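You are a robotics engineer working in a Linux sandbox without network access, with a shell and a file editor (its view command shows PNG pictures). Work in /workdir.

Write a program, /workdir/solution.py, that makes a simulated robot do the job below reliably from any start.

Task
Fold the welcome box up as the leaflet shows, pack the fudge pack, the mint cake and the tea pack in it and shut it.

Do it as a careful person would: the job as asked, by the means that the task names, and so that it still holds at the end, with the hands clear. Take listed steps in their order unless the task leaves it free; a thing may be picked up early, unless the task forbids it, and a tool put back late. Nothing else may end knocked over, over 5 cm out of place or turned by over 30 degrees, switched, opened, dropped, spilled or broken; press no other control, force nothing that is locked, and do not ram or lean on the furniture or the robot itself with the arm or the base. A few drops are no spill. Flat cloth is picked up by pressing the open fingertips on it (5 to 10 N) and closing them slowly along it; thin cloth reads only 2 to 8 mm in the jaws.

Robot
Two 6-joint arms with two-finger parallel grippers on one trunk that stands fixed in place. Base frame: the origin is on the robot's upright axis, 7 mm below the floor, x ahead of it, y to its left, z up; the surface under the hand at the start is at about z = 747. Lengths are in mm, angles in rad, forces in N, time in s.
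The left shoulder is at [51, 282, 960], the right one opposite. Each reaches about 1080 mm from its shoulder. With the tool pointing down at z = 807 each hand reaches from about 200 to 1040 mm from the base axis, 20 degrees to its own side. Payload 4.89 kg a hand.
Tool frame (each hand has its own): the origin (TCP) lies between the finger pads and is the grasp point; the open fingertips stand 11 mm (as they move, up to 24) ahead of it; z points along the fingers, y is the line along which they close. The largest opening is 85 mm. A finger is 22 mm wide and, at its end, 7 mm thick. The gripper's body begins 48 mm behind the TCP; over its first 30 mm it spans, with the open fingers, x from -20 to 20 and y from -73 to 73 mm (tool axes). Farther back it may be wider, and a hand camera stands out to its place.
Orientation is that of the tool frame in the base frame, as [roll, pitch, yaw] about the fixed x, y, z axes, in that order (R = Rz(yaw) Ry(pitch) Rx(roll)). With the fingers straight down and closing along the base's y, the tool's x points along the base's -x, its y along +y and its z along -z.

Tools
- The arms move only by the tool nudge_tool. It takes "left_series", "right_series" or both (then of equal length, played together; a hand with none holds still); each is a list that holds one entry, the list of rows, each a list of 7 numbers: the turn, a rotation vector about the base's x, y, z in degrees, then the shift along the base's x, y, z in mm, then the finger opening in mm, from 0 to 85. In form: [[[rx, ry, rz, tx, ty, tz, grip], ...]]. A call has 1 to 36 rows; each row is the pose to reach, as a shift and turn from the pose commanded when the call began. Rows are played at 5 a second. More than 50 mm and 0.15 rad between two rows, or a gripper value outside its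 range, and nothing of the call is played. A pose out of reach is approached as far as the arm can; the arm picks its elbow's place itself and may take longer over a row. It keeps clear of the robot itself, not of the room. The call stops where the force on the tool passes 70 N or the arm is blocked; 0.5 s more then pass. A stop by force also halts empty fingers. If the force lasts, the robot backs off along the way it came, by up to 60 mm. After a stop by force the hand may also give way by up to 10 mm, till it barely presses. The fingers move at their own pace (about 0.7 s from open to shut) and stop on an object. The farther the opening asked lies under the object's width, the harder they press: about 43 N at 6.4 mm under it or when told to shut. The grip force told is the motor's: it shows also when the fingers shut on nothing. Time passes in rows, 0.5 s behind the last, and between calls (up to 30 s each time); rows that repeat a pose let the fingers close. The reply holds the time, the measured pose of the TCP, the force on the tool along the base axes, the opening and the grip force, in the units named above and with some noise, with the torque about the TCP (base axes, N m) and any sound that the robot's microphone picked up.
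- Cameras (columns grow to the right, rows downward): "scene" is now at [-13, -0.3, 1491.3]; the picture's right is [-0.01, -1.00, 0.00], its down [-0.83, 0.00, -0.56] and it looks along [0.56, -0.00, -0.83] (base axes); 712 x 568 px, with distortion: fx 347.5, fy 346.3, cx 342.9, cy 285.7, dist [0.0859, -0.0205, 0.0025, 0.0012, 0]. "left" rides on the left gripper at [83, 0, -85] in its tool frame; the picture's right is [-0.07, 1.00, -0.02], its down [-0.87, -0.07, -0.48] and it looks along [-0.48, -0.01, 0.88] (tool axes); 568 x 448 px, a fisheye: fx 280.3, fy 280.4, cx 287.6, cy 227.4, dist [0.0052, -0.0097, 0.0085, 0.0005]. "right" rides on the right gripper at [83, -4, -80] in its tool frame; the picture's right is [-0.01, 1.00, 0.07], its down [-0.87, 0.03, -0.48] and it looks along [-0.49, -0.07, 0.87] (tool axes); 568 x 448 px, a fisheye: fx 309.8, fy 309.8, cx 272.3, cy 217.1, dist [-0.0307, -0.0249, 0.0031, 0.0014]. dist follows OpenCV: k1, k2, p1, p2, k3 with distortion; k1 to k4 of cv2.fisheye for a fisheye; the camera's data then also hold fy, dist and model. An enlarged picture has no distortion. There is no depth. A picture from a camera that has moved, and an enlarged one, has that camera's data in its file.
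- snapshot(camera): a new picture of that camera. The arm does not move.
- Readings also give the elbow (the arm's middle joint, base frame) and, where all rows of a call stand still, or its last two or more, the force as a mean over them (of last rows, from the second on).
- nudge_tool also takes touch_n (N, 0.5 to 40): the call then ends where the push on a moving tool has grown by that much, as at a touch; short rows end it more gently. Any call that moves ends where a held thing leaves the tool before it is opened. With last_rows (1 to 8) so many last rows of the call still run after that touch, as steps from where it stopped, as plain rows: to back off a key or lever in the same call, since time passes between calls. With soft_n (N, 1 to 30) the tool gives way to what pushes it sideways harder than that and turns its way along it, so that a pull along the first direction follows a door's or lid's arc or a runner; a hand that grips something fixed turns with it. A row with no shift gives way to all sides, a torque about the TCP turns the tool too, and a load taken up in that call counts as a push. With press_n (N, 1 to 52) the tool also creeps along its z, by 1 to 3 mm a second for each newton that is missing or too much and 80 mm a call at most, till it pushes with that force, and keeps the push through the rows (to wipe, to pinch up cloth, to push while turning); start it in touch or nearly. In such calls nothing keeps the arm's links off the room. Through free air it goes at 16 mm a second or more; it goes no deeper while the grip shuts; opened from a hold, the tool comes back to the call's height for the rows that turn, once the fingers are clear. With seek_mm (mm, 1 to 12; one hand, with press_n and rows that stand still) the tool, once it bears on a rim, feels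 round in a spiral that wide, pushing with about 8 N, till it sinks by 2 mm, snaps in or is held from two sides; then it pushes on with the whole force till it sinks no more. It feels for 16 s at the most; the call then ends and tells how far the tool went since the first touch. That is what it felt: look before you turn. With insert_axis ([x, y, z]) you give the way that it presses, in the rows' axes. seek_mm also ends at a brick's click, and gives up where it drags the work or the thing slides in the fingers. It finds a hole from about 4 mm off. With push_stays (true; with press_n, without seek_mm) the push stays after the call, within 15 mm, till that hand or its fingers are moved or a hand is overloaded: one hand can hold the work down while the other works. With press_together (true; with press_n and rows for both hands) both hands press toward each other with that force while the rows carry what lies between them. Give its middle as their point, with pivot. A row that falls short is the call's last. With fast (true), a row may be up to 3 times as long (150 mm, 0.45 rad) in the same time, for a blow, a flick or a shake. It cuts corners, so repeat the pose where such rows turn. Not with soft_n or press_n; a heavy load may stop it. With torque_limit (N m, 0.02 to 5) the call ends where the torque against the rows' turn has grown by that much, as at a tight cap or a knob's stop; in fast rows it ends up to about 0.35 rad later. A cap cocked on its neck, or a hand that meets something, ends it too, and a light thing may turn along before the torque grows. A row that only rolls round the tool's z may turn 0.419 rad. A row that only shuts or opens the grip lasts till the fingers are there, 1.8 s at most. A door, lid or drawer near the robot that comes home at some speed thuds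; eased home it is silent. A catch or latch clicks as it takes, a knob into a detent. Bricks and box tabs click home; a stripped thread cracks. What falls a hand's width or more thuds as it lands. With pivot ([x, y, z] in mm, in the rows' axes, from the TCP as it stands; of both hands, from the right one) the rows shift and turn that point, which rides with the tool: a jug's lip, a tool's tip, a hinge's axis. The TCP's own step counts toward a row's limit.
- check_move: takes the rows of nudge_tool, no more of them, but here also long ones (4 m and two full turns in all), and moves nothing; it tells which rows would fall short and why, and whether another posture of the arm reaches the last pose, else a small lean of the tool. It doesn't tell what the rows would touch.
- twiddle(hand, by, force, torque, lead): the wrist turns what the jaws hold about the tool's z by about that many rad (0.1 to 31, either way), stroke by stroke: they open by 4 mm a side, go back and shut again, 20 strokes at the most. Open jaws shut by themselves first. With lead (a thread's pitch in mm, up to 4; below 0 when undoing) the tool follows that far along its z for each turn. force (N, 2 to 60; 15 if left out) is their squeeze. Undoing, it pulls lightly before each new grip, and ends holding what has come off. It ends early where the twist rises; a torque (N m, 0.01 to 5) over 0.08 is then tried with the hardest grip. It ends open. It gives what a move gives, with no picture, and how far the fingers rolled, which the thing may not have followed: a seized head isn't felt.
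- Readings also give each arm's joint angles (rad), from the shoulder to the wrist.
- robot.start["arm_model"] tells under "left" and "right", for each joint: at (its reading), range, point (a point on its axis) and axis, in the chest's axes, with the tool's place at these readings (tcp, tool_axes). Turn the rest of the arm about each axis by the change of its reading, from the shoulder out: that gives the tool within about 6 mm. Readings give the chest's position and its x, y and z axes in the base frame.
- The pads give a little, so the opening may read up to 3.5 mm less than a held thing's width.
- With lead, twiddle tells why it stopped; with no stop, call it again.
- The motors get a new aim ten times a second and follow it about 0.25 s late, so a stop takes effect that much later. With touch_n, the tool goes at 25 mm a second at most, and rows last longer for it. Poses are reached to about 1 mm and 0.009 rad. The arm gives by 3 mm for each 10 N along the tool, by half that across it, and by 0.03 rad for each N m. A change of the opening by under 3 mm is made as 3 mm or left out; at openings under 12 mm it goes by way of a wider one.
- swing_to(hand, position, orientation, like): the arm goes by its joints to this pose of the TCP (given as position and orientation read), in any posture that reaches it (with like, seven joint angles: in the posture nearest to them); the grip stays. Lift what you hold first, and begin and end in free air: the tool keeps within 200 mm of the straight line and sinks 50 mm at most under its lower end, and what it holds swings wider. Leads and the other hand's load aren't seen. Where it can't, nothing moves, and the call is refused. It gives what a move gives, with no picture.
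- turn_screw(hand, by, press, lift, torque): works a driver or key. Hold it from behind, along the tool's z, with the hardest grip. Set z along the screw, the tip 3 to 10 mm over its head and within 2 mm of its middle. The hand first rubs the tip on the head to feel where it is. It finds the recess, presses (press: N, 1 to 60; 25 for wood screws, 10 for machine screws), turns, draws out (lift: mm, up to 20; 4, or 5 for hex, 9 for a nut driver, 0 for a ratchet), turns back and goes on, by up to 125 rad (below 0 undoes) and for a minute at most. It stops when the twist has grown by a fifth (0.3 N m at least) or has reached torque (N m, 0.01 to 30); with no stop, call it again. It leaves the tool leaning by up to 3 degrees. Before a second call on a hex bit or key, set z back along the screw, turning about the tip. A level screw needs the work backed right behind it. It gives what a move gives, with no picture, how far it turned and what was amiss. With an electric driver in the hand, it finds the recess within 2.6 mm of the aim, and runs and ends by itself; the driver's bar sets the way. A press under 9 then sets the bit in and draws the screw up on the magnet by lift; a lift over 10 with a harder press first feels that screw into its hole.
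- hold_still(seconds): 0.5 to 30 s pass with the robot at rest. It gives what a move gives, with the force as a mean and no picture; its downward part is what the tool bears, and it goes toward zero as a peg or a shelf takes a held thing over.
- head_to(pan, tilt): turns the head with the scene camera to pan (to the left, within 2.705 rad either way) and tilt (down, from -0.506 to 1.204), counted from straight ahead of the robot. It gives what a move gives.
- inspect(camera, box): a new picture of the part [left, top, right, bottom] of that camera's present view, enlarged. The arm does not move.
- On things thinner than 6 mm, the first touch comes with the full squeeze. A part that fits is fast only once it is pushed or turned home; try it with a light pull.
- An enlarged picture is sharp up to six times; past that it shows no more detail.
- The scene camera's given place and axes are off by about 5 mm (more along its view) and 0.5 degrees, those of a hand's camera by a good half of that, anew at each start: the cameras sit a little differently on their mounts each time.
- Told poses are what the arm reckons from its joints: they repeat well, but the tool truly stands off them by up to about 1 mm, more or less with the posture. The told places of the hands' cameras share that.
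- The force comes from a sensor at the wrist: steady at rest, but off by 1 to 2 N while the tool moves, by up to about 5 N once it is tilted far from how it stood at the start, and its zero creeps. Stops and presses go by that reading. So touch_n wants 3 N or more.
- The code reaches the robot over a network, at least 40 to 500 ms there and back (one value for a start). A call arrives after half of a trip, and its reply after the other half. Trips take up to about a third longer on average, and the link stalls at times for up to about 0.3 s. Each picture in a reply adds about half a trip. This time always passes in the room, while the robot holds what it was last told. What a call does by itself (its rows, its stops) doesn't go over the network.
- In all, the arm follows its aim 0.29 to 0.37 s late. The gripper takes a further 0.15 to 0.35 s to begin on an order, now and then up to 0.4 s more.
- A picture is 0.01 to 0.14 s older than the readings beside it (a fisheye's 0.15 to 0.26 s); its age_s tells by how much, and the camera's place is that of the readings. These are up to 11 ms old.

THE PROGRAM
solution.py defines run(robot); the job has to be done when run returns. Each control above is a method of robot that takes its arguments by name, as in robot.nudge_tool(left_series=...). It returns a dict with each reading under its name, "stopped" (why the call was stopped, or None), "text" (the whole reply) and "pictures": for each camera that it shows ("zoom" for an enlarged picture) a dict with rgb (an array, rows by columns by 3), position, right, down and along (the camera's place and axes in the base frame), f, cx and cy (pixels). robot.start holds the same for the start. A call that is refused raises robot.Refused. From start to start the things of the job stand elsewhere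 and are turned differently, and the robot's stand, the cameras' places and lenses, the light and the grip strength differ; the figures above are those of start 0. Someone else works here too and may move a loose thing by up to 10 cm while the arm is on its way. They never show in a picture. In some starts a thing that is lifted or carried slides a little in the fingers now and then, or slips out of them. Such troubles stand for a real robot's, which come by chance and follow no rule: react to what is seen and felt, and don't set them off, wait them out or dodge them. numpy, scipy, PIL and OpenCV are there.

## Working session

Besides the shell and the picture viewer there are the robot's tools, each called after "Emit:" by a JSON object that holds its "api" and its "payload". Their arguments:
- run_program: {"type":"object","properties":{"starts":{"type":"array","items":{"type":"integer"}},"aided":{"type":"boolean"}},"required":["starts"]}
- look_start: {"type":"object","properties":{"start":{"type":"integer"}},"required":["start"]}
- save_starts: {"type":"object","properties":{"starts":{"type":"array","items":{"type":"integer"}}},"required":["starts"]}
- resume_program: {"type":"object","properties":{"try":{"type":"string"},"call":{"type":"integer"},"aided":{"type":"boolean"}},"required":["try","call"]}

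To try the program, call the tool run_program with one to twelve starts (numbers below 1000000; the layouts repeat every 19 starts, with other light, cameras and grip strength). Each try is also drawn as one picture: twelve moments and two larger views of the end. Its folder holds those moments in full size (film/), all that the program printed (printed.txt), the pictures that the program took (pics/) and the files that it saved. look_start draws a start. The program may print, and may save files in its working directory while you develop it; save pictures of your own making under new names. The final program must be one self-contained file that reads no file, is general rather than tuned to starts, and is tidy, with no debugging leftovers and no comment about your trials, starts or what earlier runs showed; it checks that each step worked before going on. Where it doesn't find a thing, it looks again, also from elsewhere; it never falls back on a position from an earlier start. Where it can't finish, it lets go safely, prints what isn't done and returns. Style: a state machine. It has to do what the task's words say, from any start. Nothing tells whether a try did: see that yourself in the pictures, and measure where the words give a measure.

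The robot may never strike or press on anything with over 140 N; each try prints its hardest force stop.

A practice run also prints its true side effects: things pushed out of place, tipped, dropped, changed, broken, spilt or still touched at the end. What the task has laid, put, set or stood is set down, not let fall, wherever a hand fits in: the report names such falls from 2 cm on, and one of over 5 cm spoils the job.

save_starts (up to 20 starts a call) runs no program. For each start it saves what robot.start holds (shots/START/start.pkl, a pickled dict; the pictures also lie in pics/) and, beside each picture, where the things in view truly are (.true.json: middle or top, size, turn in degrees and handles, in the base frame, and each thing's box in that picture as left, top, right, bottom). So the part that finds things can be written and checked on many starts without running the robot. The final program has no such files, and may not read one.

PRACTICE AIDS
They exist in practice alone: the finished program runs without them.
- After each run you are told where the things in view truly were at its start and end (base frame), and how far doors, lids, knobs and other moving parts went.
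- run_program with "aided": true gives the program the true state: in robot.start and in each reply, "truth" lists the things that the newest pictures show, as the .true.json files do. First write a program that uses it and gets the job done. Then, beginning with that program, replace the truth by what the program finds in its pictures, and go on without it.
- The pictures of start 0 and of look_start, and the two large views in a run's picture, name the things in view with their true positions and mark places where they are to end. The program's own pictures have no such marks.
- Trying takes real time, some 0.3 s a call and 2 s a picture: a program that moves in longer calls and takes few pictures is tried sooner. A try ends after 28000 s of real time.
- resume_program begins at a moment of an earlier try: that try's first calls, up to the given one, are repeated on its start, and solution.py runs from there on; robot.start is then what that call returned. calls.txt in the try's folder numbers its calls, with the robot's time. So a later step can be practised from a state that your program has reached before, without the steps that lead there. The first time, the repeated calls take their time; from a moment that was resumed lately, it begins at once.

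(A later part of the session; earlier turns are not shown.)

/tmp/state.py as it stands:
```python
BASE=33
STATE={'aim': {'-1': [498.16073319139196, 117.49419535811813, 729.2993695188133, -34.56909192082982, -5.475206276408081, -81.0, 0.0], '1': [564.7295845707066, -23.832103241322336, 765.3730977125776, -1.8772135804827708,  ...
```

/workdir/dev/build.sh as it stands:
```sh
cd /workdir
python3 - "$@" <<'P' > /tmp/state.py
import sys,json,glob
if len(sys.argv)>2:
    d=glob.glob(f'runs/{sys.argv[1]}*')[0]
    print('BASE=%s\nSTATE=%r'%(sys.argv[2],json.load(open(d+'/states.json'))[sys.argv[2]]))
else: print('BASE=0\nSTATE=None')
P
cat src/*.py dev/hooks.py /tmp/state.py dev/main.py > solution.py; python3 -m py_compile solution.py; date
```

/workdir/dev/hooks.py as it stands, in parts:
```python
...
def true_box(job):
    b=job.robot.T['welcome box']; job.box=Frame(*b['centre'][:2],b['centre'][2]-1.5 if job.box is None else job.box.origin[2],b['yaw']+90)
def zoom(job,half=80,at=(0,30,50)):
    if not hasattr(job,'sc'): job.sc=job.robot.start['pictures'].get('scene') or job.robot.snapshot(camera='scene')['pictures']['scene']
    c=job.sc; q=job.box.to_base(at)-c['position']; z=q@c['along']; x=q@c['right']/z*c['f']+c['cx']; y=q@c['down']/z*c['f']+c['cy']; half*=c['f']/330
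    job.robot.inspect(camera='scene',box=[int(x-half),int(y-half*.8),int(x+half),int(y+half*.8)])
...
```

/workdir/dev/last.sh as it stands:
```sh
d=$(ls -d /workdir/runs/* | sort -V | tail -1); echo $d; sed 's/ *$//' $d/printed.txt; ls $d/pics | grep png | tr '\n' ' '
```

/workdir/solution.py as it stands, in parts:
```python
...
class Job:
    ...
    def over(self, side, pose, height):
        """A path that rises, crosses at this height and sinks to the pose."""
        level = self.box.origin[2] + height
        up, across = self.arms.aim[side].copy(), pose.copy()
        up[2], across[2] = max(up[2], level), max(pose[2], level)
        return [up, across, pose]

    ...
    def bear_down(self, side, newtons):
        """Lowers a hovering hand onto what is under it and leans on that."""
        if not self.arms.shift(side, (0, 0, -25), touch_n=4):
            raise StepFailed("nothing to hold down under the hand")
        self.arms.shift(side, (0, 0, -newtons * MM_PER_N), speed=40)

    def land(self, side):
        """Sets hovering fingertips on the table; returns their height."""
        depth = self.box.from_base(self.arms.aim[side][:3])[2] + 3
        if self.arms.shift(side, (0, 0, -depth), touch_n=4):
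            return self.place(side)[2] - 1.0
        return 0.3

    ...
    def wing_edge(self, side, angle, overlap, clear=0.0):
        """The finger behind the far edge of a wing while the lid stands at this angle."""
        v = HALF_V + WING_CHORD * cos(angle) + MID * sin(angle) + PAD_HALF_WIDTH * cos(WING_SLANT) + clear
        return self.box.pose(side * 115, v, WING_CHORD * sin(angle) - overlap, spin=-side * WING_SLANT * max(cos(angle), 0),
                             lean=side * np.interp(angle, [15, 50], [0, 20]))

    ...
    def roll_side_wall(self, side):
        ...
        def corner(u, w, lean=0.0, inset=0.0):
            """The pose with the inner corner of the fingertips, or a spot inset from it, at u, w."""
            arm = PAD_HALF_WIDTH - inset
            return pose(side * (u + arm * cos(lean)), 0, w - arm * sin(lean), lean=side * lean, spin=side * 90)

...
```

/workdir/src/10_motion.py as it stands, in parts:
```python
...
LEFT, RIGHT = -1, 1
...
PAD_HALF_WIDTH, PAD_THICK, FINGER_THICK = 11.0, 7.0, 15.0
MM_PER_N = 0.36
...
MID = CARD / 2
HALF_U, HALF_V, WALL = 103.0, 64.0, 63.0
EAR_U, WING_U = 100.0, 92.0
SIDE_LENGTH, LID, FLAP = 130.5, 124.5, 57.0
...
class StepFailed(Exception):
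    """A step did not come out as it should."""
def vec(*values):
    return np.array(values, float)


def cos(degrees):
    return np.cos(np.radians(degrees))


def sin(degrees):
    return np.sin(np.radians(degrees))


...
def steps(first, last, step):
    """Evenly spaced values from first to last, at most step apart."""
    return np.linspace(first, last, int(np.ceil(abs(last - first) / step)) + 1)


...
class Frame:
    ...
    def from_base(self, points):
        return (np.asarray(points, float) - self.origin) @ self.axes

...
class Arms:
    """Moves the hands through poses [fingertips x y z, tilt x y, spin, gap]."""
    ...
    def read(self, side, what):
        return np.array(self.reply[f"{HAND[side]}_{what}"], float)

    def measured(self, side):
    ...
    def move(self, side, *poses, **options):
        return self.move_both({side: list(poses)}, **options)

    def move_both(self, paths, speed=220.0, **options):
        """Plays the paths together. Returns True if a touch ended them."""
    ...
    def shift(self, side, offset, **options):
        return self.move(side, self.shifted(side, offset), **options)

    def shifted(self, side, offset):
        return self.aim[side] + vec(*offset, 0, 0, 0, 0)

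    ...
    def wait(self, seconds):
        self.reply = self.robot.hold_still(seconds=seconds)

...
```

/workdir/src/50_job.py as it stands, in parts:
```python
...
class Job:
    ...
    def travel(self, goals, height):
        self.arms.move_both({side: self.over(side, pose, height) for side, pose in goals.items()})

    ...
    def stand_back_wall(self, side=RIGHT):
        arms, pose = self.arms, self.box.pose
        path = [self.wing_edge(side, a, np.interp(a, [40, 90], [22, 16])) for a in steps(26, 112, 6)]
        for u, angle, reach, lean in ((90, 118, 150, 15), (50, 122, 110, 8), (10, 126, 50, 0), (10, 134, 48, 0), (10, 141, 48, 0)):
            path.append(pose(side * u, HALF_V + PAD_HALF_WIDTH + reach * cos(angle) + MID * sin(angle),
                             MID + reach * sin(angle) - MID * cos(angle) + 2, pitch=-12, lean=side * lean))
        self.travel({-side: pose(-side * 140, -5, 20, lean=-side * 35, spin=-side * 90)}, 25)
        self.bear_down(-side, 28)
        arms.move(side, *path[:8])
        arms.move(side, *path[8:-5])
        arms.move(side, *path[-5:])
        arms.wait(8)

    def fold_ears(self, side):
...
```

Emit:
{"api": "resume_program", "payload": {"try": "022_start4", "call": 33, "aided": true}}

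```text
start 4: the program ran to its end; ended at 114 s after 10 calls; force stops 0; side effects: welcome box left side is still touched; picture: runs/030_start4/film.png
truly, at the start (base frame, mm): welcome box middle [524.0, -20.0, 732.0], turned -80.0 degrees; fudge pack middle [486.0, 320.0, 741.0], turned -117.0 degrees; welcome box inside top [528.0, -19.0, 733.0], turned -80.0 degrees; mint cake middle [655.0, -340.0, 738.0], turned -30.0 degrees; tea pack middle [831.0, -216.0, 742.0], turned -159.0 degrees; welcome box left back ear middle [596.0, 123.0, 732.0], turned to 0.0 degrees (shut 90.0, open 0.0); welcome box left inner wall middle [490.0, 181.0, 732.0], turned to 0.0 degrees (shut 90.0, open 0.0); welcome box left wall top middle [496.0, 148.0, 732.0], turned to 0.0 degrees (shut 90.0, open 0.0); welcome box left outer wall middle [502.0, 113.0, 732.0], turned to 0.0 degrees (shut 90.0, open 0.0); welcome box left lid wing middle [693.0, 126.0, 732.0], turned to 0.0 degrees (shut 90.0, open 0.0); welcome box right inner wall middle [558.0, -221.0, 732.0], turned to 0.0 degrees (shut 90.0, open 0.0); welcome box right wall top middle [553.0, -187.0, 732.0], turned to 0.0 degrees (shut 90.0, open 0.0); welcome box back wall middle [619.0, -4.0, 732.0], turned to -0.0 degrees (shut 90.0, open 0.0); welcome box left front ear middle [410.0, 91.0, 732.0], turned to -0.0 degrees (shut 90.0, open 0.0); welcome box lid middle [711.0, 12.0, 732.0], turned to 0.0 degrees (shut 90.0, open 0.0); welcome box right outer wall middle [547.0, -153.0, 732.0], turned to 0.0 degrees (shut 90.0, open 0.0)
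truly, at the end (base frame, mm): welcome box middle [526.0, -19.0, 732.0], turned -80.0 degrees; fudge pack middle [486.0, 320.0, 741.0], turned -117.0 degrees; welcome box inside top [530.0, -18.0, 733.0], turned -80.0 degrees; mint cake middle [655.0, -340.0, 738.0], turned -30.0 degrees; tea pack middle [831.0, -216.0, 742.0], turned -159.0 degrees; welcome box left wall top middle [498.0, 149.0, 732.0], turned to 0.4 degrees (shut 90.0, open 0.0); welcome box left outer wall middle [503.0, 114.0, 732.0], turned to -0.0 degrees (shut 90.0, open 0.0); welcome box left inner wall middle [492.0, 182.0, 732.0], turned to -0.0 degrees (shut 90.0, open 0.0); welcome box left front ear middle [433.0, 96.0, 761.0], turned to -1.0 degrees (shut 90.0, open 0.0); welcome box left back ear middle [577.0, 118.0, 763.0], turned to -24.1 degrees (shut 90.0, open 0.0); welcome box lid middle [565.0, -12.0, 854.0], turned to 13.8 degrees (shut 90.0, open 0.0); welcome box left lid wing middle [545.0, 102.0, 855.0], turned to 0.0 degrees (shut 90.0, open 0.0); welcome box back wall middle [587.0, -8.0, 764.0], turned to 94.7 degrees (shut 90.0, open 0.0); welcome box right lid wing middle [584.0, -126.0, 855.0], turned to 0.1 degrees (shut 90.0, open 0.0); welcome box right back ear middle [620.0, -131.0, 763.0], turned to -24.1 degrees (shut 90.0, open 0.0); welcome box tuck flap middle [537.0, -17.0, 940.0], turned to -0.0 degrees (shut 90.0, open 0.0)
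truly, parts that move: welcome box left back ear turns from 90 (shut) to 0 (open) degrees: 0 at the start, -51.3 to 0 on the way, -24.1 at the end; welcome box left inner wall turns from 90 (shut) to 0 (open) degrees: 0 at the start, 0 to 0 on the way, -0 at the end; welcome box left wall top turns from 90 (shut) to 0 (open) degrees: 0 at the start, 0 to 0.4 on the way, 0.4 at the end; welcome box left outer wall turns from 90 (shut) to 0 (open) degrees: 0 at the start, 0 to 0.2 on the way, -0 at the end; welcome box left lid wing turns from 90 (shut) to 0 (open) degrees: 0 at the start, 0 to 0 on the way, 0 at the end; welcome box right inner wall turns from 90 (shut) to 0 (open) degrees: 0 at the start, 0 to 0 on the way, 0 at the end; welcome box right wall top turns from 90 (shut) to 0 (open) degrees: 0 at the start, 0 to 0 on the way, -0 at the end; welcome box back wall turns from 90 (shut) to 0 (open) degrees: -0 at the start, -0 to 154.1 on the way, 94.7 at the end
```

```bash
cd /workdir && sh dev/last.sh
```

```text
/workdir/runs/030_start4
34 92s _run_module_as_main r(10,38,34.7) F(2,4,5) B=139 LBe=-5 RBe=-5
35 93s _run_module_as_main r(10,36,32.8) F(-1,4,10) B=141 LBe=-9 RBe=-8
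36 94s _run_module_as_main r(10,35,31.0) F(3,5,15) B=144 LBe=-14 RBe=-14
37 95s _run_module_as_main r(10,33,29.1) F(0,6,18) B=146 LBe=-20 RBe=-20 lid=15
38 96s _run_module_as_main r(10,32,27.4) F(1,5,24) B=148 F=80 LBe=-26 RBe=-26 lid=12
39 103s _run_module_as_main hold B=154 F=74 LBe=-51 RBe=-51 Rwing=0 lid=4
40 108s _run_module_as_main r(-0,149,91.2) F(-1,-0,0) B=95 LBe=-24 RBe=-24 lid=14
41 113s _run_module_as_main hold
42 0s _run_module_as_main snap  taken
43 0s _run_module_as_main insp

061_scene.png 062_zoom.png 
```

```bash
cd /workdir
python3 - <<'E'
p='src/50_job.py'; s=open(p).read()
s=s.replace("(10, 141, 48, 0)):","(10, 141, 48, 0), (10, 149, 48, 0), (10, 157, 48, 0)):")
s=s.replace("MID + reach * sin(angle) - MID * cos(angle) + 2, pitch=-12, lean=side * lean))","MID + reach * sin(angle) - MID * cos(angle) + 1, pitch=np.interp(angle, [118, 141], [-10, -22]), lean=side * lean))")
s=s.replace('''        arms.move(side, *path[:8])
        arms.move(side, *path[8:-5])
        arms.move(side, *path[-5:])
        arms.wait(8)
''','''        arms.move(side, *path)
        arms.wait(7)

    def bend_lid_back(self, side=LEFT):
        arms, pose = self.arms, self.box.pose

        def under_flap(angle, u=68.0):
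            return pose(side * u, 11 + 148 * cos(angle) - PAD_HALF_WIDTH, 36 + 148 * sin(angle) - 24, lean=side * 55)

        arms.move(side, pose(side * 200, -5, 40, lean=side * 45, spin=side * 90), pose(side * 210, -125, 45, lean=side * 55))
        arms.move(side, under_flap(172, 130), under_flap(172))
        arms.move(side, *[under_flap(a) for a in steps(168, 135, 5)])
        arms.move(side, *[under_flap(a) for a in steps(130, 113, 5)])
        arms.wait(2)
        arms.move(side, *[under_flap(a) for a in (125, 140, 155)])
        arms.move(-side, pose(0, 60, 52, pitch=-22), pose(0, 110, 60, pitch=-22), speed=50)
''')
open(p,'w').write(s)
E
cat > dev/main.py <<'E'
def main(j):
    A=j.arms; P=j.box.pose
    j.stand_back_wall(); j.bend_lid_back(); A.wait(3); zoom(j)
E
sh dev/build.sh 022 26
```

```text
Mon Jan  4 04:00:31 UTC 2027
```

Emit:
{"api": "resume_program", "payload": {"try": "022_start4", "call": 26, "aided": true}}

```text
start 4: the program ran to its end; ended at 109 s after 15 calls; force stops 0; side effects: none; picture: runs/031_start4/film.png
truly, at the start (base frame, mm): welcome box middle [524.0, -20.0, 732.0], turned -80.0 degrees; fudge pack middle [486.0, 320.0, 741.0], turned -117.0 degrees; welcome box inside top [528.0, -19.0, 733.0], turned -80.0 degrees; mint cake middle [655.0, -340.0, 738.0], turned -30.0 degrees; tea pack middle [831.0, -216.0, 742.0], turned -159.0 degrees; welcome box left back ear middle [596.0, 123.0, 732.0], turned to 0.0 degrees (shut 90.0, open 0.0); welcome box left inner wall middle [490.0, 181.0, 732.0], turned to 0.0 degrees (shut 90.0, open 0.0); welcome box left wall top middle [496.0, 148.0, 732.0], turned to 0.0 degrees (shut 90.0, open 0.0); welcome box left outer wall middle [502.0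, 113.0, 732.0], turned to 0.0 degrees (shut 90.0, open 0.0); welcome box left lid wing middle [693.0, 126.0, 732.0], turned to 0.0 degrees (shut 90.0, open 0.0); welcome box right inner wall middle [558.0, -221.0, 732.0], turned to 0.0 degrees (shut 90.0, open 0.0); welcome box right wall top middle [553.0, -187.0, 732.0], turned to 0.0 degrees (shut 90.0, open 0.0); welcome box back wall middle [619.0, -4.0, 732.0], turned to -0.0 degrees (shut 90.0, open 0.0); welcome box left front ear middle [410.0, 91.0, 732.0], turned to -0.0 degrees (shut 90.0, open 0.0); welcome box lid middle [711.0, 12.0, 732.0], turned to 0.0 degrees (shut 90.0, open 0.0); welcome box right outer wall middle [547.0, -153.0, 732.0], turned to 0.0 degrees (shut 90.0, open 0.0)
truly, at the end (base frame, mm): welcome box middle [516.0, -18.0, 732.0], turned -80.0 degrees; fudge pack middle [486.0, 320.0, 741.0], turned -117.0 degrees; welcome box inside top [520.0, -17.0, 733.0], turned -80.0 degrees; mint cake middle [655.0, -340.0, 738.0], turned -30.0 degrees; tea pack middle [831.0, -216.0, 742.0], turned -159.0 degrees; welcome box back wall middle [580.0, -7.0, 764.0], turned to 89.9 degrees (shut 90.0, open 0.0); welcome box lid middle [564.0, -10.0, 856.0], turned to 14.4 degrees (shut 90.0, open 0.0); welcome box left front ear middle [426.0, 97.0, 762.0], turned to -1.0 degrees (shut 90.0, open 0.0); welcome box right lid wing middle [583.0, -123.0, 857.0], turned to 1.0 degrees (shut 90.0, open 0.0); welcome box left inner wall middle [482.0, 183.0, 732.0], turned to -0.0 degrees (shut 90.0, open 0.0); welcome box right back ear middle [607.0, -132.0, 762.0], turned to -12.0 degrees (shut 90.0, open 0.0); welcome box left lid wing middle [545.0, 104.0, 857.0], turned to 0.0 degrees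 (shut 90.0, open 0.0); welcome box left wall top middle [488.0, 150.0, 732.0], turned to 0.4 degrees (shut 90.0, open 0.0); welcome box left back ear middle [564.0, 120.0, 762.0], turned to -12.0 degrees (shut 90.0, open 0.0); welcome box tuck flap middle [543.0, -13.0, 943.0], turned to -0.0 degrees (shut 90.0, open 0.0); welcome box left outer wall middle [494.0, 115.0, 732.0], turned to 0.0 degrees (shut 90.0, open 0.0)
truly, parts that move: welcome box left back ear turns from 90 (shut) to 0 (open) degrees: 0 at the start, -26.2 to 0 on the way, -12 at the end; welcome box left inner wall turns from 90 (shut) to 0 (open) degrees: 0 at the start, 0 to 0 on the way, -0 at the end; welcome box left wall top turns from 90 (shut) to 0 (open) degrees: 0 at the start, 0 to 0.4 on the way, 0.4 at the end; welcome box left outer wall turns from 90 (shut) to 0 (open) degrees: 0 at the start, 0 to 0 on the way, 0 at the end; welcome box left lid wing turns from 90 (shut) to 0 (open) degrees: 0 at the start, 0 to 0 on the way, 0 at the end; welcome box right inner wall turns from 90 (shut) to 0 (open) degrees: 0 at the start, 0 to 0 on the way, 0 at the end; welcome box right wall top turns from 90 (shut) to 0 (open) degrees: 0 at the start, 0 to 0.1 on the way, 0.1 at the end; welcome box back wall turns from 90 (shut) to 0 (open) degrees: -0 at the start, -0 to 146.9 on the way, 89.9 at the end
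```

```bash
cd /workdir && sh dev/last.sh
```

```text
/workdir/runs/031_start4
27 73s travel l(-140,-5,19.9) F(-1,1,2) @525,-19,732,9,t0 LFe=-1
28 74s bear_down l(-140,-5,8.7) F(-0,1,3) @525,-20,732,9,t0
29 75s bear_down l(-140,-5,8.2) F(-1,-4,30)
30 81s stand_back_wall r(9,35,30.8) F(1,5,18) @525,-19,732,9,t0 B=141 LBe=-7 RBe=-6 lid=16
31 89s stand_back_wall hold B=146 LBe=-24 RBe=-24 lid=14
32 93s bend_lid_back l(-210,-125,45.1) F(-1,1,4) F=81 LBe=-25 RBe=-25
33 94s bend_lid_back l(-206,-126,45.4) F(-1,1,4)  left hand out of reach, approached as far as the arm can: row 1 (row 1: the arm would meet the robot's body; short by 38.0 mm and 0.0 rad)
34 96s bend_lid_back l(-206,-84,128.7) F(-1,2,3)
35 98s bend_lid_back l(-206,-38,160.7) F(-1,1,3)
36 100s bend_lid_back hold
37 102s bend_lid_back l(-206,-114,87.0) F(-1,2,3) LBe=-26 RBe=-26 lid=14
38 105s bend_lid_back r(-0,110,60.4) F(-0,-2,-1) @516,-18,732,10,t0 B=90 LBe=-12 RBe=-12 lid=14
39 109s _run_module_as_main hold
40 0s _run_module_as_main snap  taken
41 0s _run_module_as_main insp

060_scene.png 061_zoom.png 
```

```bash
cd /workdir
python3 - <<'E'
p='src/50_job.py'; s=open(p).read()
a=s.index("        def under_flap")
b=s.index("        arms.move(-side, pose(0, 60, 52, pitch=-22)")
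s=s[:a]+'''        def before_flap(angle, clear=0.0):
            return pose(side * 40, 12 + (LID + FLAP) * cos(angle) - PAD_HALF_WIDTH - clear,
                        36 + (LID + FLAP) * sin(angle) - np.interp(angle, [115, 160], [16, 26]), lean=side * 10, spin=side * 90)

        self.travel({side: before_flap(162, 15)}, 85)
        arms.move(side, *[before_flap(a) for a in steps(162, 140, 3)])
        arms.move(side, *[before_flap(a) for a in steps(136, 112, 4)])
        arms.wait(2)
        arms.move(side, *[before_flap(a) for a in (125, 140, 155)])
        arms.move(side, *[before_flap(a) for a in steps(150, 98, 5)])
        arms.wait(2)
        arms.move(side, *[before_flap(a) for a in (110, 125, 140, 155)])
'''+s[b:]
open(p,'w').write(s)
E
cat > dev/main.py <<'E'
def main(j):
    A=j.arms; P=j.box.pose
    j.bend_lid_back(); A.wait(3); zoom(j)
E
sh dev/build.sh 031 31
```

```text
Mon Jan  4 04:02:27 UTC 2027
```

Emit:
{"api": "resume_program", "payload": {"try": "031_start4", "call": 31, "aided": true}}

```text
start 4: the program ran to its end; ended at 116 s after 12 calls; force stops 0; side effects: welcome box lid is still touched; picture: runs/032_start4/film.png
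truly, at the start (base frame, mm): welcome box middle [524.0, -20.0, 732.0], turned -80.0 degrees; fudge pack middle [486.0, 320.0, 741.0], turned -117.0 degrees; welcome box inside top [528.0, -19.0, 733.0], turned -80.0 degrees; mint cake middle [655.0, -340.0, 738.0], turned -30.0 degrees; tea pack middle [831.0, -216.0, 742.0], turned -159.0 degrees; welcome box left back ear middle [596.0, 123.0, 732.0], turned to 0.0 degrees (shut 90.0, open 0.0); welcome box left inner wall middle [490.0, 181.0, 732.0], turned to 0.0 degrees (shut 90.0, open 0.0); welcome box left wall top middle [496.0, 148.0, 732.0], turned to 0.0 degrees (shut 90.0, open 0.0); welcome box left outer wall middle [502.0, 113.0, 732.0], turned to 0.0 degrees (shut 90.0, open 0.0); welcome box left lid wing middle [693.0, 126.0, 732.0], turned to 0.0 degrees (shut 90.0, open 0.0); welcome box right inner wall middle [558.0, -221.0, 732.0], turned to 0.0 degrees (shut 90.0, open 0.0); welcome box right wall top middle [553.0, -187.0, 732.0], turned to 0.0 degrees (shut 90.0, open 0.0); welcome box back wall middle [619.0, -4.0, 732.0], turned to -0.0 degrees (shut 90.0, open 0.0); welcome box left front ear middle [410.0, 91.0, 732.0], turned to -0.0 degrees (shut 90.0, open 0.0); welcome box lid middle [711.0, 12.0, 732.0], turned to 0.0 degrees (shut 90.0, open 0.0); welcome box right outer wall middle [547.0, -153.0, 732.0], turned to 0.0 degrees (shut 90.0, open 0.0)
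truly, at the end (base frame, mm): welcome box middle [476.0, -34.0, 733.0], turned -63.0 degrees; fudge pack middle [486.0, 320.0, 741.0], turned -117.0 degrees; welcome box inside top [479.0, -32.0, 735.0], turned -63.0 degrees; mint cake middle [655.0, -340.0, 738.0], turned -30.0 degrees; tea pack middle [831.0, -216.0, 742.0], turned -159.0 degrees; welcome box left lid wing middle [384.0, 48.0, 798.0], turned to -0.1 degrees (shut 90.0, open 0.0); welcome box tuck flap middle [363.0, -93.0, 828.0], turned to 1.5 degrees (shut 90.0, open 0.0); welcome box left front ear middle [355.0, 48.0, 762.0], turned to -1.0 degrees (shut 90.0, open 0.0); welcome box lid middle [438.0, -54.0, 798.0], turned to 21.2 degrees (shut 90.0, open 0.0); welcome box front wall middle [414.0, -66.0, 763.0], turned to 81.2 degrees (shut 90.0, open 0.0); welcome box back wall middle [511.0, -16.0, 756.0], turned to 137.6 degrees (shut 90.0, open 0.0); welcome box left outer wall middle [414.0, 86.0, 733.0], turned to 0.2 degrees (shut 90.0, open 0.0); welcome box right back ear middle [574.0, -127.0, 759.0], turned to -10.3 degrees (shut 90.0, open 0.0); welcome box left back ear middle [456.0, 100.0, 759.0], turned to -10.3 degrees (shut 90.0, open 0.0); welcome box left wall top middle [397.0, 117.0, 734.0], turned to 0.4 degrees (shut 90.0, open 0.0); welcome box left inner wall middle [382.0, 147.0, 734.0], turned to 0.0 degrees (shut 90.0, open 0.0)
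truly, parts that move: welcome box left back ear turns from 90 (shut) to 0 (open) degrees: 0 at the start, -24.2 to 0 on the way, -10.3 at the end; welcome box left inner wall turns from 90 (shut) to 0 (open) degrees: 0 at the start, 0 to 0 on the way, 0 at the end; welcome box left wall top turns from 90 (shut) to 0 (open) degrees: 0 at the start, 0 to 0.4 on the way, 0.4 at the end; welcome box left outer wall turns from 90 (shut) to 0 (open) degrees: 0 at the start, 0 to 2 on the way, 0.2 at the end; welcome box left lid wing turns from 90 (shut) to 0 (open) degrees: 0 at the start, -0.1 to 0 on the way, -0.1 at the end; welcome box right inner wall turns from 90 (shut) to 0 (open) degrees: 0 at the start, 0 to 0 on the way, 0 at the end; welcome box right wall top turns from 90 (shut) to 0 (open) degrees: 0 at the start, 0 to 0.1 on the way, 0.1 at the end; welcome box back wall turns from 90 (shut) to 0 (open) degrees: -0 at the start, -0 to 146.4 on the way, 137.6 at the end
```

```bash
cd /workdir && sh dev/last.sh
```

```text
/workdir/runs/032_start4
32 91s travel l(-40,-188,68.0) F(-1,-1,5) @483,-29,743,25,t10 B=140 LBe=-13 Louter=2 RBe=-13 Rwing=-0 flap=3 lid=26
33 94s bend_lid_back l(-40,-138,131.7) F(-1,-0,1) @489,-33,732,25,t0 B=125 LBe=-10 RBe=-10 flap=2 lid=21
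34 96s bend_lid_back l(-40,-67,188.7) F(0,0,0) @484,-35,732,25,t0 B=101 RFe=-1 lid=18
35 99s bend_lid_back hold
36 100s bend_lid_back l(-40,-164,88.1) F(-1,1,2) @483,-35,734,25,t2 B=138 Louter=0 lid=22
37 104s bend_lid_back l(-40,-24,199.6) F(0,0,0) @479,-35,732,26,t0 B=93 lid=17
38 106s bend_lid_back hold @479,-36,732,26,t0 B=92
39 108s bend_lid_back l(-40,-164,88.0) F(-1,0,1) @476,-34,734,27,t1 B=138 lid=21
40 112s bend_lid_back r(0,110,59.8) F(-0,-1,-1) @476,-34,733,27,t1
41 115s _run_module_as_main hold
42 0s _run_module_as_main snap  taken
43 0s _run_module_as_main insp

064_scene.png 065_zoom.png 
```

```bash
cd /workdir && python3 - <<'E'
p='src/50_job.py'; s=open(p).read()
s=s.replace("        self.travel({side: before_flap(162, 15)}, 85)\n","""        arms.move(side, pose(side * 205, -5, 45, lean=side * 25, spin=side * 90), pose(side * 205, -195, 80, lean=side * 10, spin=side * 90), before_flap(162, 20))
""")
open(p,'w').write(s)
E
sh dev/build.sh 031 31
```

```text
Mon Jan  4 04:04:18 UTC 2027
```

Emit:
{"api": "resume_program", "payload": {"try": "031_start4", "call": 31, "aided": true}}

```text
start 4: the program ran to its end; ended at 117 s after 12 calls; force stops 0; side effects: welcome box flap is still touched; picture: runs/033_start4/film.png
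truly, at the start (base frame, mm): welcome box middle [524.0, -20.0, 732.0], turned -80.0 degrees; fudge pack middle [486.0, 320.0, 741.0], turned -117.0 degrees; welcome box inside top [528.0, -19.0, 733.0], turned -80.0 degrees; mint cake middle [655.0, -340.0, 738.0], turned -30.0 degrees; tea pack middle [831.0, -216.0, 742.0], turned -159.0 degrees; welcome box left back ear middle [596.0, 123.0, 732.0], turned to 0.0 degrees (shut 90.0, open 0.0); welcome box left inner wall middle [490.0, 181.0, 732.0], turned to 0.0 degrees (shut 90.0, open 0.0); welcome box left wall top middle [496.0, 148.0, 732.0], turned to 0.0 degrees (shut 90.0, open 0.0); welcome box left outer wall middle [502.0, 113.0, 732.0], turned to 0.0 degrees (shut 90.0, open 0.0); welcome box left lid wing middle [693.0, 126.0, 732.0], turned to 0.0 degrees (shut 90.0, open 0.0); welcome box right inner wall middle [558.0, -221.0, 732.0], turned to 0.0 degrees (shut 90.0, open 0.0); welcome box right wall top middle [553.0, -187.0, 732.0], turned to 0.0 degrees (shut 90.0, open 0.0); welcome box back wall middle [619.0, -4.0, 732.0], turned to -0.0 degrees (shut 90.0, open 0.0); welcome box left front ear middle [410.0, 91.0, 732.0], turned to -0.0 degrees (shut 90.0, open 0.0); welcome box lid middle [711.0, 12.0, 732.0], turned to 0.0 degrees (shut 90.0, open 0.0); welcome box right outer wall middle [547.0, -153.0, 732.0], turned to 0.0 degrees (shut 90.0, open 0.0)
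truly, at the end (base frame, mm): welcome box middle [501.0, -19.0, 732.0], turned -81.0 degrees; fudge pack middle [486.0, 320.0, 741.0], turned -117.0 degrees; mint cake middle [655.0, -340.0, 738.0], turned -30.0 degrees; tea pack middle [831.0, -216.0, 742.0], turned -159.0 degrees; welcome box lid middle [570.0, -8.0, 856.0], turned to -19.0 degrees (shut 90.0, open 0.0); welcome box back wall middle [560.0, -9.0, 763.0], turned to 96.6 degrees (shut 90.0, open 0.0); welcome box front wall middle [433.0, -30.0, 763.0], turned to 80.7 degrees (shut 90.0, open 0.0); welcome box left front ear middle [412.0, 97.0, 762.0], turned to -1.0 degrees (shut 90.0, open 0.0); welcome box right lid wing middle [588.0, -122.0, 857.0], turned to 1.1 degrees (shut 90.0, open 0.0); welcome box tuck flap middle [590.0, -5.0, 944.0], turned to -1.0 degrees (shut 90.0, open 0.0); welcome box left lid wing middle [552.0, 106.0, 857.0], turned to 0.0 degrees (shut 90.0, open 0.0); welcome box right back ear middle [587.0, -135.0, 763.0], turned to -12.3 degrees (shut 90.0, open 0.0); welcome box left back ear middle [546.0, 118.0, 763.0], turned to -12.2 degrees (shut 90.0, open 0.0); welcome box right front ear middle [453.0, -157.0, 762.0], turned to -1.0 degrees (shut 90.0, open 0.0); welcome box left outer wall middle [480.0, 114.0, 732.0], turned to -0.0 degrees (shut 90.0, open 0.0); welcome box right outer wall middle [522.0, -152.0, 732.0], turned to -0.0 degrees (shut 90.0, open 0.0)
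truly, parts that move: welcome box left back ear turns from 90 (shut) to 0 (open) degrees: 0 at the start, -26.9 to 0 on the way, -12.2 at the end; welcome box left inner wall turns from 90 (shut) to 0 (open) degrees: 0 at the start, 0 to 0 on the way, -0 at the end; welcome box left wall top turns from 90 (shut) to 0 (open) degrees: 0 at the start, 0 to 0.4 on the way, 0.4 at the end; welcome box left outer wall turns from 90 (shut) to 0 (open) degrees: 0 at the start, 0 to 0.1 on the way, -0 at the end; welcome box left lid wing turns from 90 (shut) to 0 (open) degrees: 0 at the start, 0 to 0 on the way, 0 at the end; welcome box right inner wall turns from 90 (shut) to 0 (open) degrees: 0 at the start, 0 to 0 on the way, 0 at the end; welcome box right wall top turns from 90 (shut) to 0 (open) degrees: 0 at the start, 0 to 0 on the way, 0 at the end; welcome box back wall turns from 90 (shut) to 0 (open) degrees: -0 at the start, -0 to 147.7 on the way, 96.6 at the end
```

```bash
cd /workdir && sh dev/last.sh
```

```text
/workdir/runs/033_start4
32 92s bend_lid_back l(-41,-192,66.0) F(-0,-0,0) LBe=-25 RBe=-25
33 95s bend_lid_back l(-40,-139,131.5) F(0,-2,1) RFe=-1 flap=-2 lid=-7
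34 97s bend_lid_back l(-40,-67,188.4) F(-1,-2,1) B=145 LBe=-24 RBe=-24 flap=-4 lid=-33
35 99s bend_lid_back hold
36 101s bend_lid_back l(-40,-167,90.3) F(-3,-11,9) @528,-20,732,9,t0 B=148 LBe=-26 RBe=-26 flap=-0 lid=-1
37 104s bend_lid_back l(-40,-25,199.6) F(0,-3,1) @526,-20,732,8,t0 B=146 flap=-6 lid=-47
38 107s bend_lid_back hold LBe=-25 RBe=-25
39 109s bend_lid_back l(-40,-164,87.9) F(-1,-0,1) B=147 LBe=-27 RBe=-27 flap=-1 lid=-22
40 112s bend_lid_back r(-1,110,60.0) F(0,-1,-1) @501,-19,732,9,t0 B=97 LBe=-12 RBe=-12 lid=-19
41 116s _run_module_as_main hold
42 0s _run_module_as_main snap  taken
43 0s _run_module_as_main insp

066_scene.png 067_zoom.png 
```

```bash
cd /workdir
cat > src/50_job.py <<'E'
WING_SLANT, WING_CHORD, SIDE_CHORD = 20.3, 172.0, 123.5


class Job:
    def __init__(self, robot):
        self.robot = robot
        self.arms = Arms(robot)
        self.box = None

    def place(self, side):
        return self.box.from_base(self.arms.measured(side)[:3])

    def force(self, side):
        return self.arms.read(side, "force") @ self.box.axes

    def over(self, side, pose, height):
        """A path that rises, crosses at this height and sinks to the pose."""
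        level = self.box.origin[2] + height
        up, across = self.arms.aim[side].copy(), pose.copy()
        up[2], across[2] = max(up[2], level), max(pose[2], level)
        return [up, across, pose]

    def travel(self, goals, height):
        self.arms.move_both({side: self.over(side, pose, height) for side, pose in goals.items()})

    def bear_down(self, side, newtons):
        """Lowers a hovering hand onto what is under it and leans on that."""
        if not self.arms.shift(side, (0, 0, -25), touch_n=4):
            raise StepFailed("nothing to hold down under the hand")
        self.arms.shift(side, (0, 0, -newtons * MM_PER_N), speed=40)

    def land(self, side):
        """Sets hovering fingertips on the table; returns their height."""
        depth = self.box.from_base(self.arms.aim[side][:3])[2] + 3
        if self.arms.shift(side, (0, 0, -depth), touch_n=4):
            return self.place(side)[2] - 1.0
        return 0.3

    def on_floor(self, side, height=16.0):
        return self.box.pose(side * 30, -5, height, lean=side * 15, spin=side * 90)

    def on_side_wall(self, side):
        return self.box.pose(side * 140, -5, 20, lean=side * 35, spin=side * 90)

    def pry_front_wall(self):
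        arms, pose = self.arms, self.box.pose
        self.travel({LEFT: pose(0, 45, 20, lean=-40, spin=-90), RIGHT: pose(0, -143, 10, gap=30)}, 60)
        ground = self.land(RIGHT)
        self.bear_down(LEFT, 36)

        def edge(angle, bite):
            return pose(0, -HALF_V - PAD_HALF_WIDTH - (WALL - bite) * cos(angle) - MID * sin(angle),
                        ground + (WALL - bite) * sin(angle) + MID * (1 - cos(angle)), gap=30)

        hold = arms.aim[LEFT]
        brace = arms.shifted(LEFT, self.box.axes @ vec(0, -7, 0))
        arms.move_both({RIGHT: [edge(0, 0), edge(0, 8), edge(0, 8)], LEFT: [hold, brace]}, speed=25)
        arms.move(RIGHT, *[edge(a, np.interp(a, [20, 50], [8.5, 4])) for a in steps(2.5, 50, 2.5)])
        arms.move_both({RIGHT: [edge(50, 0), edge(45, -10), pose(0, -143, 40)], LEFT: [hold]}, speed=60)

    def stand_front_wall(self):
        arms, pose = self.arms, self.box.pose
        path = [pose(0, -142, 4)]
        for angle in steps(20, 156, 8):
            reach = WALL if angle < 90 else 48
            height = max(4, WALL * sin(angle) - 15) if angle < 90 else MID + 48 * sin(angle) - MID * cos(angle)
            path.append(pose(0, -HALF_V - PAD_HALF_WIDTH - reach * cos(angle) - MID * sin(angle), height))
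        arms.move(RIGHT, *path)
        arms.wait(9)
        arms.move(RIGHT, *path[-2:5:-2], pose(0, -125, 50))

    def pry_lid(self, side=RIGHT):
        arms, pose = self.arms, self.box.pose
        slant, radius = WING_SLANT, 112.0
        normal = vec(side * sin(slant), cos(slant), 0)

        def edge(angle, bite, ground):
            spot = vec(side * 111, HALF_V + WALL + radius * cos(angle) + MID * sin(angle), ground + radius * sin(angle))
            inward = vec(normal[0], normal[1] * cos(angle), normal[1] * sin(angle))
            return pose(*(spot + normal * PAD_HALF_WIDTH - inward * bite), spin=-side * slant)

        arms.move_both({-side: self.over(-side, pose(side * 30, 25, 20, lean=-side * 30, spin=-side * 90), 20),
                        side: self.over(side, pose(side * 190, -100, 85), 85)})
        arms.move(side, pose(side * 190, 200, 60), edge(0, -6, 40), edge(0, -6, 10))
        ground = self.land(side)
        self.bear_down(-side, 28)
        arms.move(side, edge(0, -6, ground), edge(0, 4, ground), speed=25)
        arms.move(side, *[edge(a, 4, ground) for a in steps(1, 36, 2)])
        arms.wait(2)
        arms.move(side, edge(24, 3, ground), edge(14, 0, ground), edge(12, -8, ground), speed=80)

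    def wing_edge(self, side, angle, overlap, clear=0.0):
        """The finger behind the far edge of a wing while the lid stands at this angle."""
        v = HALF_V + WING_CHORD * cos(angle) + MID * sin(angle) + PAD_HALF_WIDTH * cos(WING_SLANT) + clear
        return self.box.pose(side * 115, v, WING_CHORD * sin(angle) - overlap, spin=-side * WING_SLANT * max(cos(angle), 0),
                             lean=side * np.interp(angle, [15, 50], [0, 20]))

    def lift_back_wall(self, side=RIGHT):
        arms = self.arms
        arms.move(side, self.wing_edge(side, 7, 19, 9), self.wing_edge(side, 7, 19), speed=40)
        arms.move(side, *[self.wing_edge(side, a, np.interp(a, [20, 75], [19, 12])) for a in steps(8, 75, 2.5)])
        arms.wait(2)
        arms.move(side, *[self.wing_edge(side, a, 15) for a in (62, 50, 38)], self.wing_edge(side, 24, 22))

    def stand_back_wall(self, side=RIGHT):
        arms, pose = self.arms, self.box.pose
        self.travel({-side: self.on_side_wall(-side)}, 25)
        self.bear_down(-side, 28)

        def on_wall(angle, reach=48.0, u=10.0, pitch=-22.0, spin=90.0):
            return pose(side * u, HALF_V + PAD_HALF_WIDTH + reach * cos(angle) + MID * sin(angle),
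                        MID + reach * sin(angle) - MID * cos(angle) + 1, pitch=pitch, spin=side * spin)

        def before_flap(angle, clear=0.0):
            return pose(-side * 40, 12 + (LID + FLAP) * cos(angle) - PAD_HALF_WIDTH - clear,
                        36 + (LID + FLAP) * sin(angle) - np.interp(angle, [115, 160], [16, 26]), lean=-side * 10, spin=-side * 90)

        arms.move(side, *[self.wing_edge(side, a, np.interp(a, [40, 90], [22, 16])) for a in steps(26, 112, 6)],
                  on_wall(118, 150, 90, -10, 20), on_wall(122, 110, 50, -12, 45), on_wall(126, 50, 10, -15, 90),
                  *[on_wall(a) for a in steps(134, 157, 8)])
        arms.wait(2)
        round_wing = [pose(-side * 205, -5, 45, lean=-side * 25, spin=-side * 90), pose(-side * 205, -195, 80, lean=-side * 10, spin=-side * 90)]
        arms.move(-side, *round_wing, before_flap(162, 20), *[before_flap(a) for a in steps(162, 112, 3.5)])
        arms.wait(2)
        arms.move(-side, before_flap(118, 30), before_flap(130, 90), *round_wing[::-1], self.on_side_wall(-side))
        arms.shift(-side, (0, 0, -20), speed=40)
        arms.move(side, *[on_wall(a, pitch=np.interp(a, [100, 140], [-36, -22])) for a in steps(145, 70, 8)], on_wall(0, 80, pitch=-36) + vec(0, 0, 50, 0, 0, 0, 0))

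    def fold_ears(self, side):
        arms, pose = self.arms, self.box.pose
        for end in (-1, 1):
            def finger(u, v, w=22.0):
                return pose(side * u, end * v, w, lean=side * 55, pitch=max(0, 8 * end))

            def sweep(angle):
                return finger(EAR_U + 42 * cos(angle) + MID * sin(angle) + 5,
                              HALF_V + 1 - 42 * sin(angle) + MID * cos(angle) + PAD_HALF_WIDTH * np.clip(2 * cos(angle), -1, 1))

            arms.move(side, finger(185, 0, 30), finger(180, 102), finger(147, 102), *[sweep(a) for a in steps(0, 165, 12)])
            arms.wait(1.5)
            arms.move(side, *[sweep(a) for a in steps(140, 80, 20)], finger(185, 10, 30))

    def square_walls(self, side=RIGHT):
        arms, pose = self.arms, self.box.pose
        upright = HALF_V + MID + PAD_HALF_WIDTH - 2

        def behind(v, u=30.0):
            return pose(side * u, v, 45, pitch=-36, spin=side * 90)

        arms.move(side, pose(side * 225, 20, 60), pose(side * 130, -110, 80), pose(side * 70, -110, 45))
        arms.move(side, pose(side * 70, -upright, 45), pose(side * 70, -upright, 45), speed=50)
        arms.move(side, pose(side * 70, -110, 45), pose(side * 130, -110, 80), pose(side * 225, 20, 60, spin=side * 90), behind(130, 225), behind(130))
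        arms.move(side, behind(upright - 2), behind(upright - 2), speed=50)
        arms.move(side, behind(130), behind(130, 225), pose(side * 240, 20, 60, spin=side * 90))

    def pry_side_wall(self, side):
        arms, pose = self.arms, self.box.pose
        radius = 64.5

        def edge(angle, bite, ground):
            u = HALF_U + SIDE_LENGTH - radius + PAD_HALF_WIDTH + (radius - bite) * cos(angle) + MID * sin(angle)
            return pose(side * u, 0, ground + (radius - bite) * sin(angle) + MID * (1 - cos(angle)), spin=side * 90)

        self.travel({side: edge(0, -6, 10)}, 40)
        ground = self.land(side)
        self.arms.shift(-side, (0, 0, -34 * MM_PER_N), speed=40)
        arms.move(side, edge(0, -6, ground), edge(0, 5.5, ground), speed=25)
        arms.move(side, *[edge(a, np.interp(a, [35, 60], [5.5, 4]), ground) for a in steps(2, 60, 3)])
        arms.wait(1.5)
        arms.move(side, edge(45, 2, ground), edge(30, -1, ground), edge(20, -10, ground), speed=80)

    def lift_side_wall(self, side):
        arms, pose = self.arms, self.box.pose

        def edge(angle, clear=0.0):
            u = HALF_U + SIDE_CHORD * cos(angle) + MID + PAD_HALF_WIDTH + clear
            return pose(side * u, 0, max(2, SIDE_CHORD * sin(angle) - np.interp(angle, [25, 70], [24, 14])), spin=side * 90)

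        arms.move(side, edge(0, 8), edge(12, 2), speed=50)
        arms.move(side, *[edge(a) for a in steps(15, 92, 3)])
        arms.move(side, edge(75), edge(55), edge(40), edge(30, 10))

    def corner(self, side, u, w, lean=0.0, inset=0.0):
        """The pose with the inner corner of the fingertips, or a spot inset from it, at u, w."""
        arm = PAD_HALF_WIDTH - inset
        return self.box.pose(side * (u + arm * cos(lean)), 0, w - arm * sin(lean), lean=side * lean, spin=side * 90)

    def stand_side_wall(self, side):
        def behind_wall(angle):
            return self.corner(side, HALF_U + 57 * cos(angle) + MID * sin(angle), MID + 57 * sin(angle), np.interp(angle, [55, 90], [32, 0]))

        self.arms.move(side, self.corner(side, 225, 30, 32), self.corner(side, 190, 30, 32), *[behind_wall(a) for a in steps(30, 89, 5)])

    def roll_side_wall(self, side):
        arms, pose = self.arms, self.box.pose

        def corner(*place):
            return self.corner(side, *place)

        arms.move(side, corner(105.5, 76), speed=40)
        for place in ((97, 76), (91, 75), (86, 71), (85, 65), (86, 57)):
            arms.move(side, corner(*place), speed=15)
E
cat > dev/main.py <<'E'
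def main(j):
    A=j.arms; true_box(j); P=j.box.pose
    j.pry_front_wall(); j.stand_front_wall(); true_box(j); j.pry_lid(); j.lift_back_wall(); j.stand_back_wall(); true_box(j)
    P=j.box.pose
    A.move(RIGHT,P(230,155,60,pitch=-20,spin=90),P(230,0,90,spin=90))
    j.travel({RIGHT:j.on_floor(RIGHT)},90); j.bear_down(RIGHT,22); true_box(j)
    j.fold_ears(LEFT)
    j.travel({RIGHT:P(185,0,40,lean=30,spin=45)},40); j.travel({LEFT:j.on_floor(LEFT)},90); j.bear_down(LEFT,22); true_box(j)
    j.fold_ears(RIGHT); j.square_walls(); true_box(j); zoom(j)
    j.pry_side_wall(RIGHT); j.lift_side_wall(RIGHT); true_box(j); j.stand_side_wall(RIGHT); j.roll_side_wall(RIGHT); zoom(j)
E
sh dev/build.sh
```

```text
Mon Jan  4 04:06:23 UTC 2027
```

Emit:
{"api": "run_program", "payload": {"starts": [4], "aided": true}}

```text
start 4: the program ran to its end; ended at 214 s after 77 calls; force stops 0; side effects: welcome box is still touched; welcome box right roll is still touched; welcome box right inner is still touched; picture: runs/034_start4/film.png
truly, at the start (base frame, mm): welcome box middle [524.0, -20.0, 732.0], turned -80.0 degrees; fudge pack middle [486.0, 320.0, 741.0], turned -117.0 degrees; welcome box inside top [528.0, -19.0, 733.0], turned -80.0 degrees; mint cake middle [655.0, -340.0, 738.0], turned -30.0 degrees; tea pack middle [831.0, -216.0, 742.0], turned -159.0 degrees; welcome box left back ear middle [596.0, 123.0, 732.0], turned to 0.0 degrees (shut 90.0, open 0.0); welcome box left inner wall middle [490.0, 181.0, 732.0], turned to 0.0 degrees (shut 90.0, open 0.0); welcome box left wall top middle [496.0, 148.0, 732.0], turned to 0.0 degrees (shut 90.0, open 0.0); welcome box left outer wall middle [502.0, 113.0, 732.0], turned to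 0.0 degrees (shut 90.0, open 0.0); welcome box left lid wing middle [693.0, 126.0, 732.0], turned to 0.0 degrees (shut 90.0, open 0.0); welcome box right inner wall middle [558.0, -221.0, 732.0], turned to 0.0 degrees (shut 90.0, open 0.0); welcome box right wall top middle [553.0, -187.0, 732.0], turned to 0.0 degrees (shut 90.0, open 0.0); welcome box back wall middle [619.0, -4.0, 732.0], turned to -0.0 degrees (shut 90.0, open 0.0); welcome box left front ear middle [410.0, 91.0, 732.0], turned to -0.0 degrees (shut 90.0, open 0.0); welcome box lid middle [711.0, 12.0, 732.0], turned to 0.0 degrees (shut 90.0, open 0.0); welcome box right outer wall middle [547.0, -153.0, 732.0], turned to 0.0 degrees (shut 90.0, open 0.0)
truly, at the end (base frame, mm): welcome box middle [525.0, -19.0, 732.0], turned -80.0 degrees; fudge pack middle [486.0, 320.0, 741.0], turned -117.0 degrees; welcome box inside top [529.0, -18.0, 733.0], turned -80.0 degrees; mint cake middle [655.0, -340.0, 738.0], turned -30.0 degrees; tea pack middle [831.0, -216.0, 742.0], turned -159.0 degrees; welcome box right wall top middle [539.0, -102.0, 796.0], turned to 0.9 degrees (shut 90.0, open 0.0); welcome box right inner wall middle [535.0, -80.0, 821.0], turned to 27.1 degrees (shut 90.0, open 0.0); welcome box right outer wall middle [541.0, -112.0, 762.0], turned to 106.6 degrees (shut 90.0, open 0.0); welcome box right back ear middle [599.0, -83.0, 766.0], turned to 148.5 degrees (shut 90.0, open 0.0); welcome box left back ear middle [558.0, 89.0, 771.0], turned to 86.7 degrees (shut 90.0, open 0.0); welcome box back wall middle [601.0, -6.0, 761.0], turned to 66.6 degrees (shut 90.0, open 0.0); welcome box front wall middle [433.0, -35.0, 742.0], turned to 18.9 degrees (shut 90.0,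 open 0.0); welcome box left outer wall middle [503.0, 114.0, 732.0], turned to 0.0 degrees (shut 90.0, open 0.0); welcome box right lid wing middle [664.0, -113.0, 845.0], turned to 1.3 degrees (shut 90.0, open 0.0); welcome box right front ear middle [455.0, -161.0, 742.0], turned to -0.0 degrees (shut 90.0, open 0.0); welcome box left front ear middle [413.0, 92.0, 741.0], turned to -0.7 degrees (shut 90.0, open 0.0)
truly, parts that move: welcome box left back ear turns from 90 (shut) to 0 (open) degrees: 0 at the start, -17.1 to 156.6 on the way, 86.7 at the end; welcome box left inner wall turns from 90 (shut) to 0 (open) degrees: 0 at the start, 0 to 0 on the way, -0 at the end; welcome box left wall top turns from 90 (shut) to 0 (open) degrees: 0 at the start, 0 to 0.4 on the way, 0.4 at the end; welcome box left outer wall turns from 90 (shut) to 0 (open) degrees: 0 at the start, 0 to 0 on the way, 0 at the end; welcome box left lid wing turns from 90 (shut) to 0 (open) degrees: 0 at the start, 0 to 0 on the way, 0 at the end; welcome box right inner wall turns from 90 (shut) to 0 (open) degrees: 0 at the start, 0 to 52.2 on the way, 27.1 at the end; welcome box right wall top turns from 90 (shut) to 0 (open) degrees: 0 at the start, 0 to 11.1 on the way, 0.9 at the end; welcome box back wall turns from 90 (shut) to 0 (open) degrees: -0 at the start, -0 to 143.6 on the way, 66.6 at the end
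```

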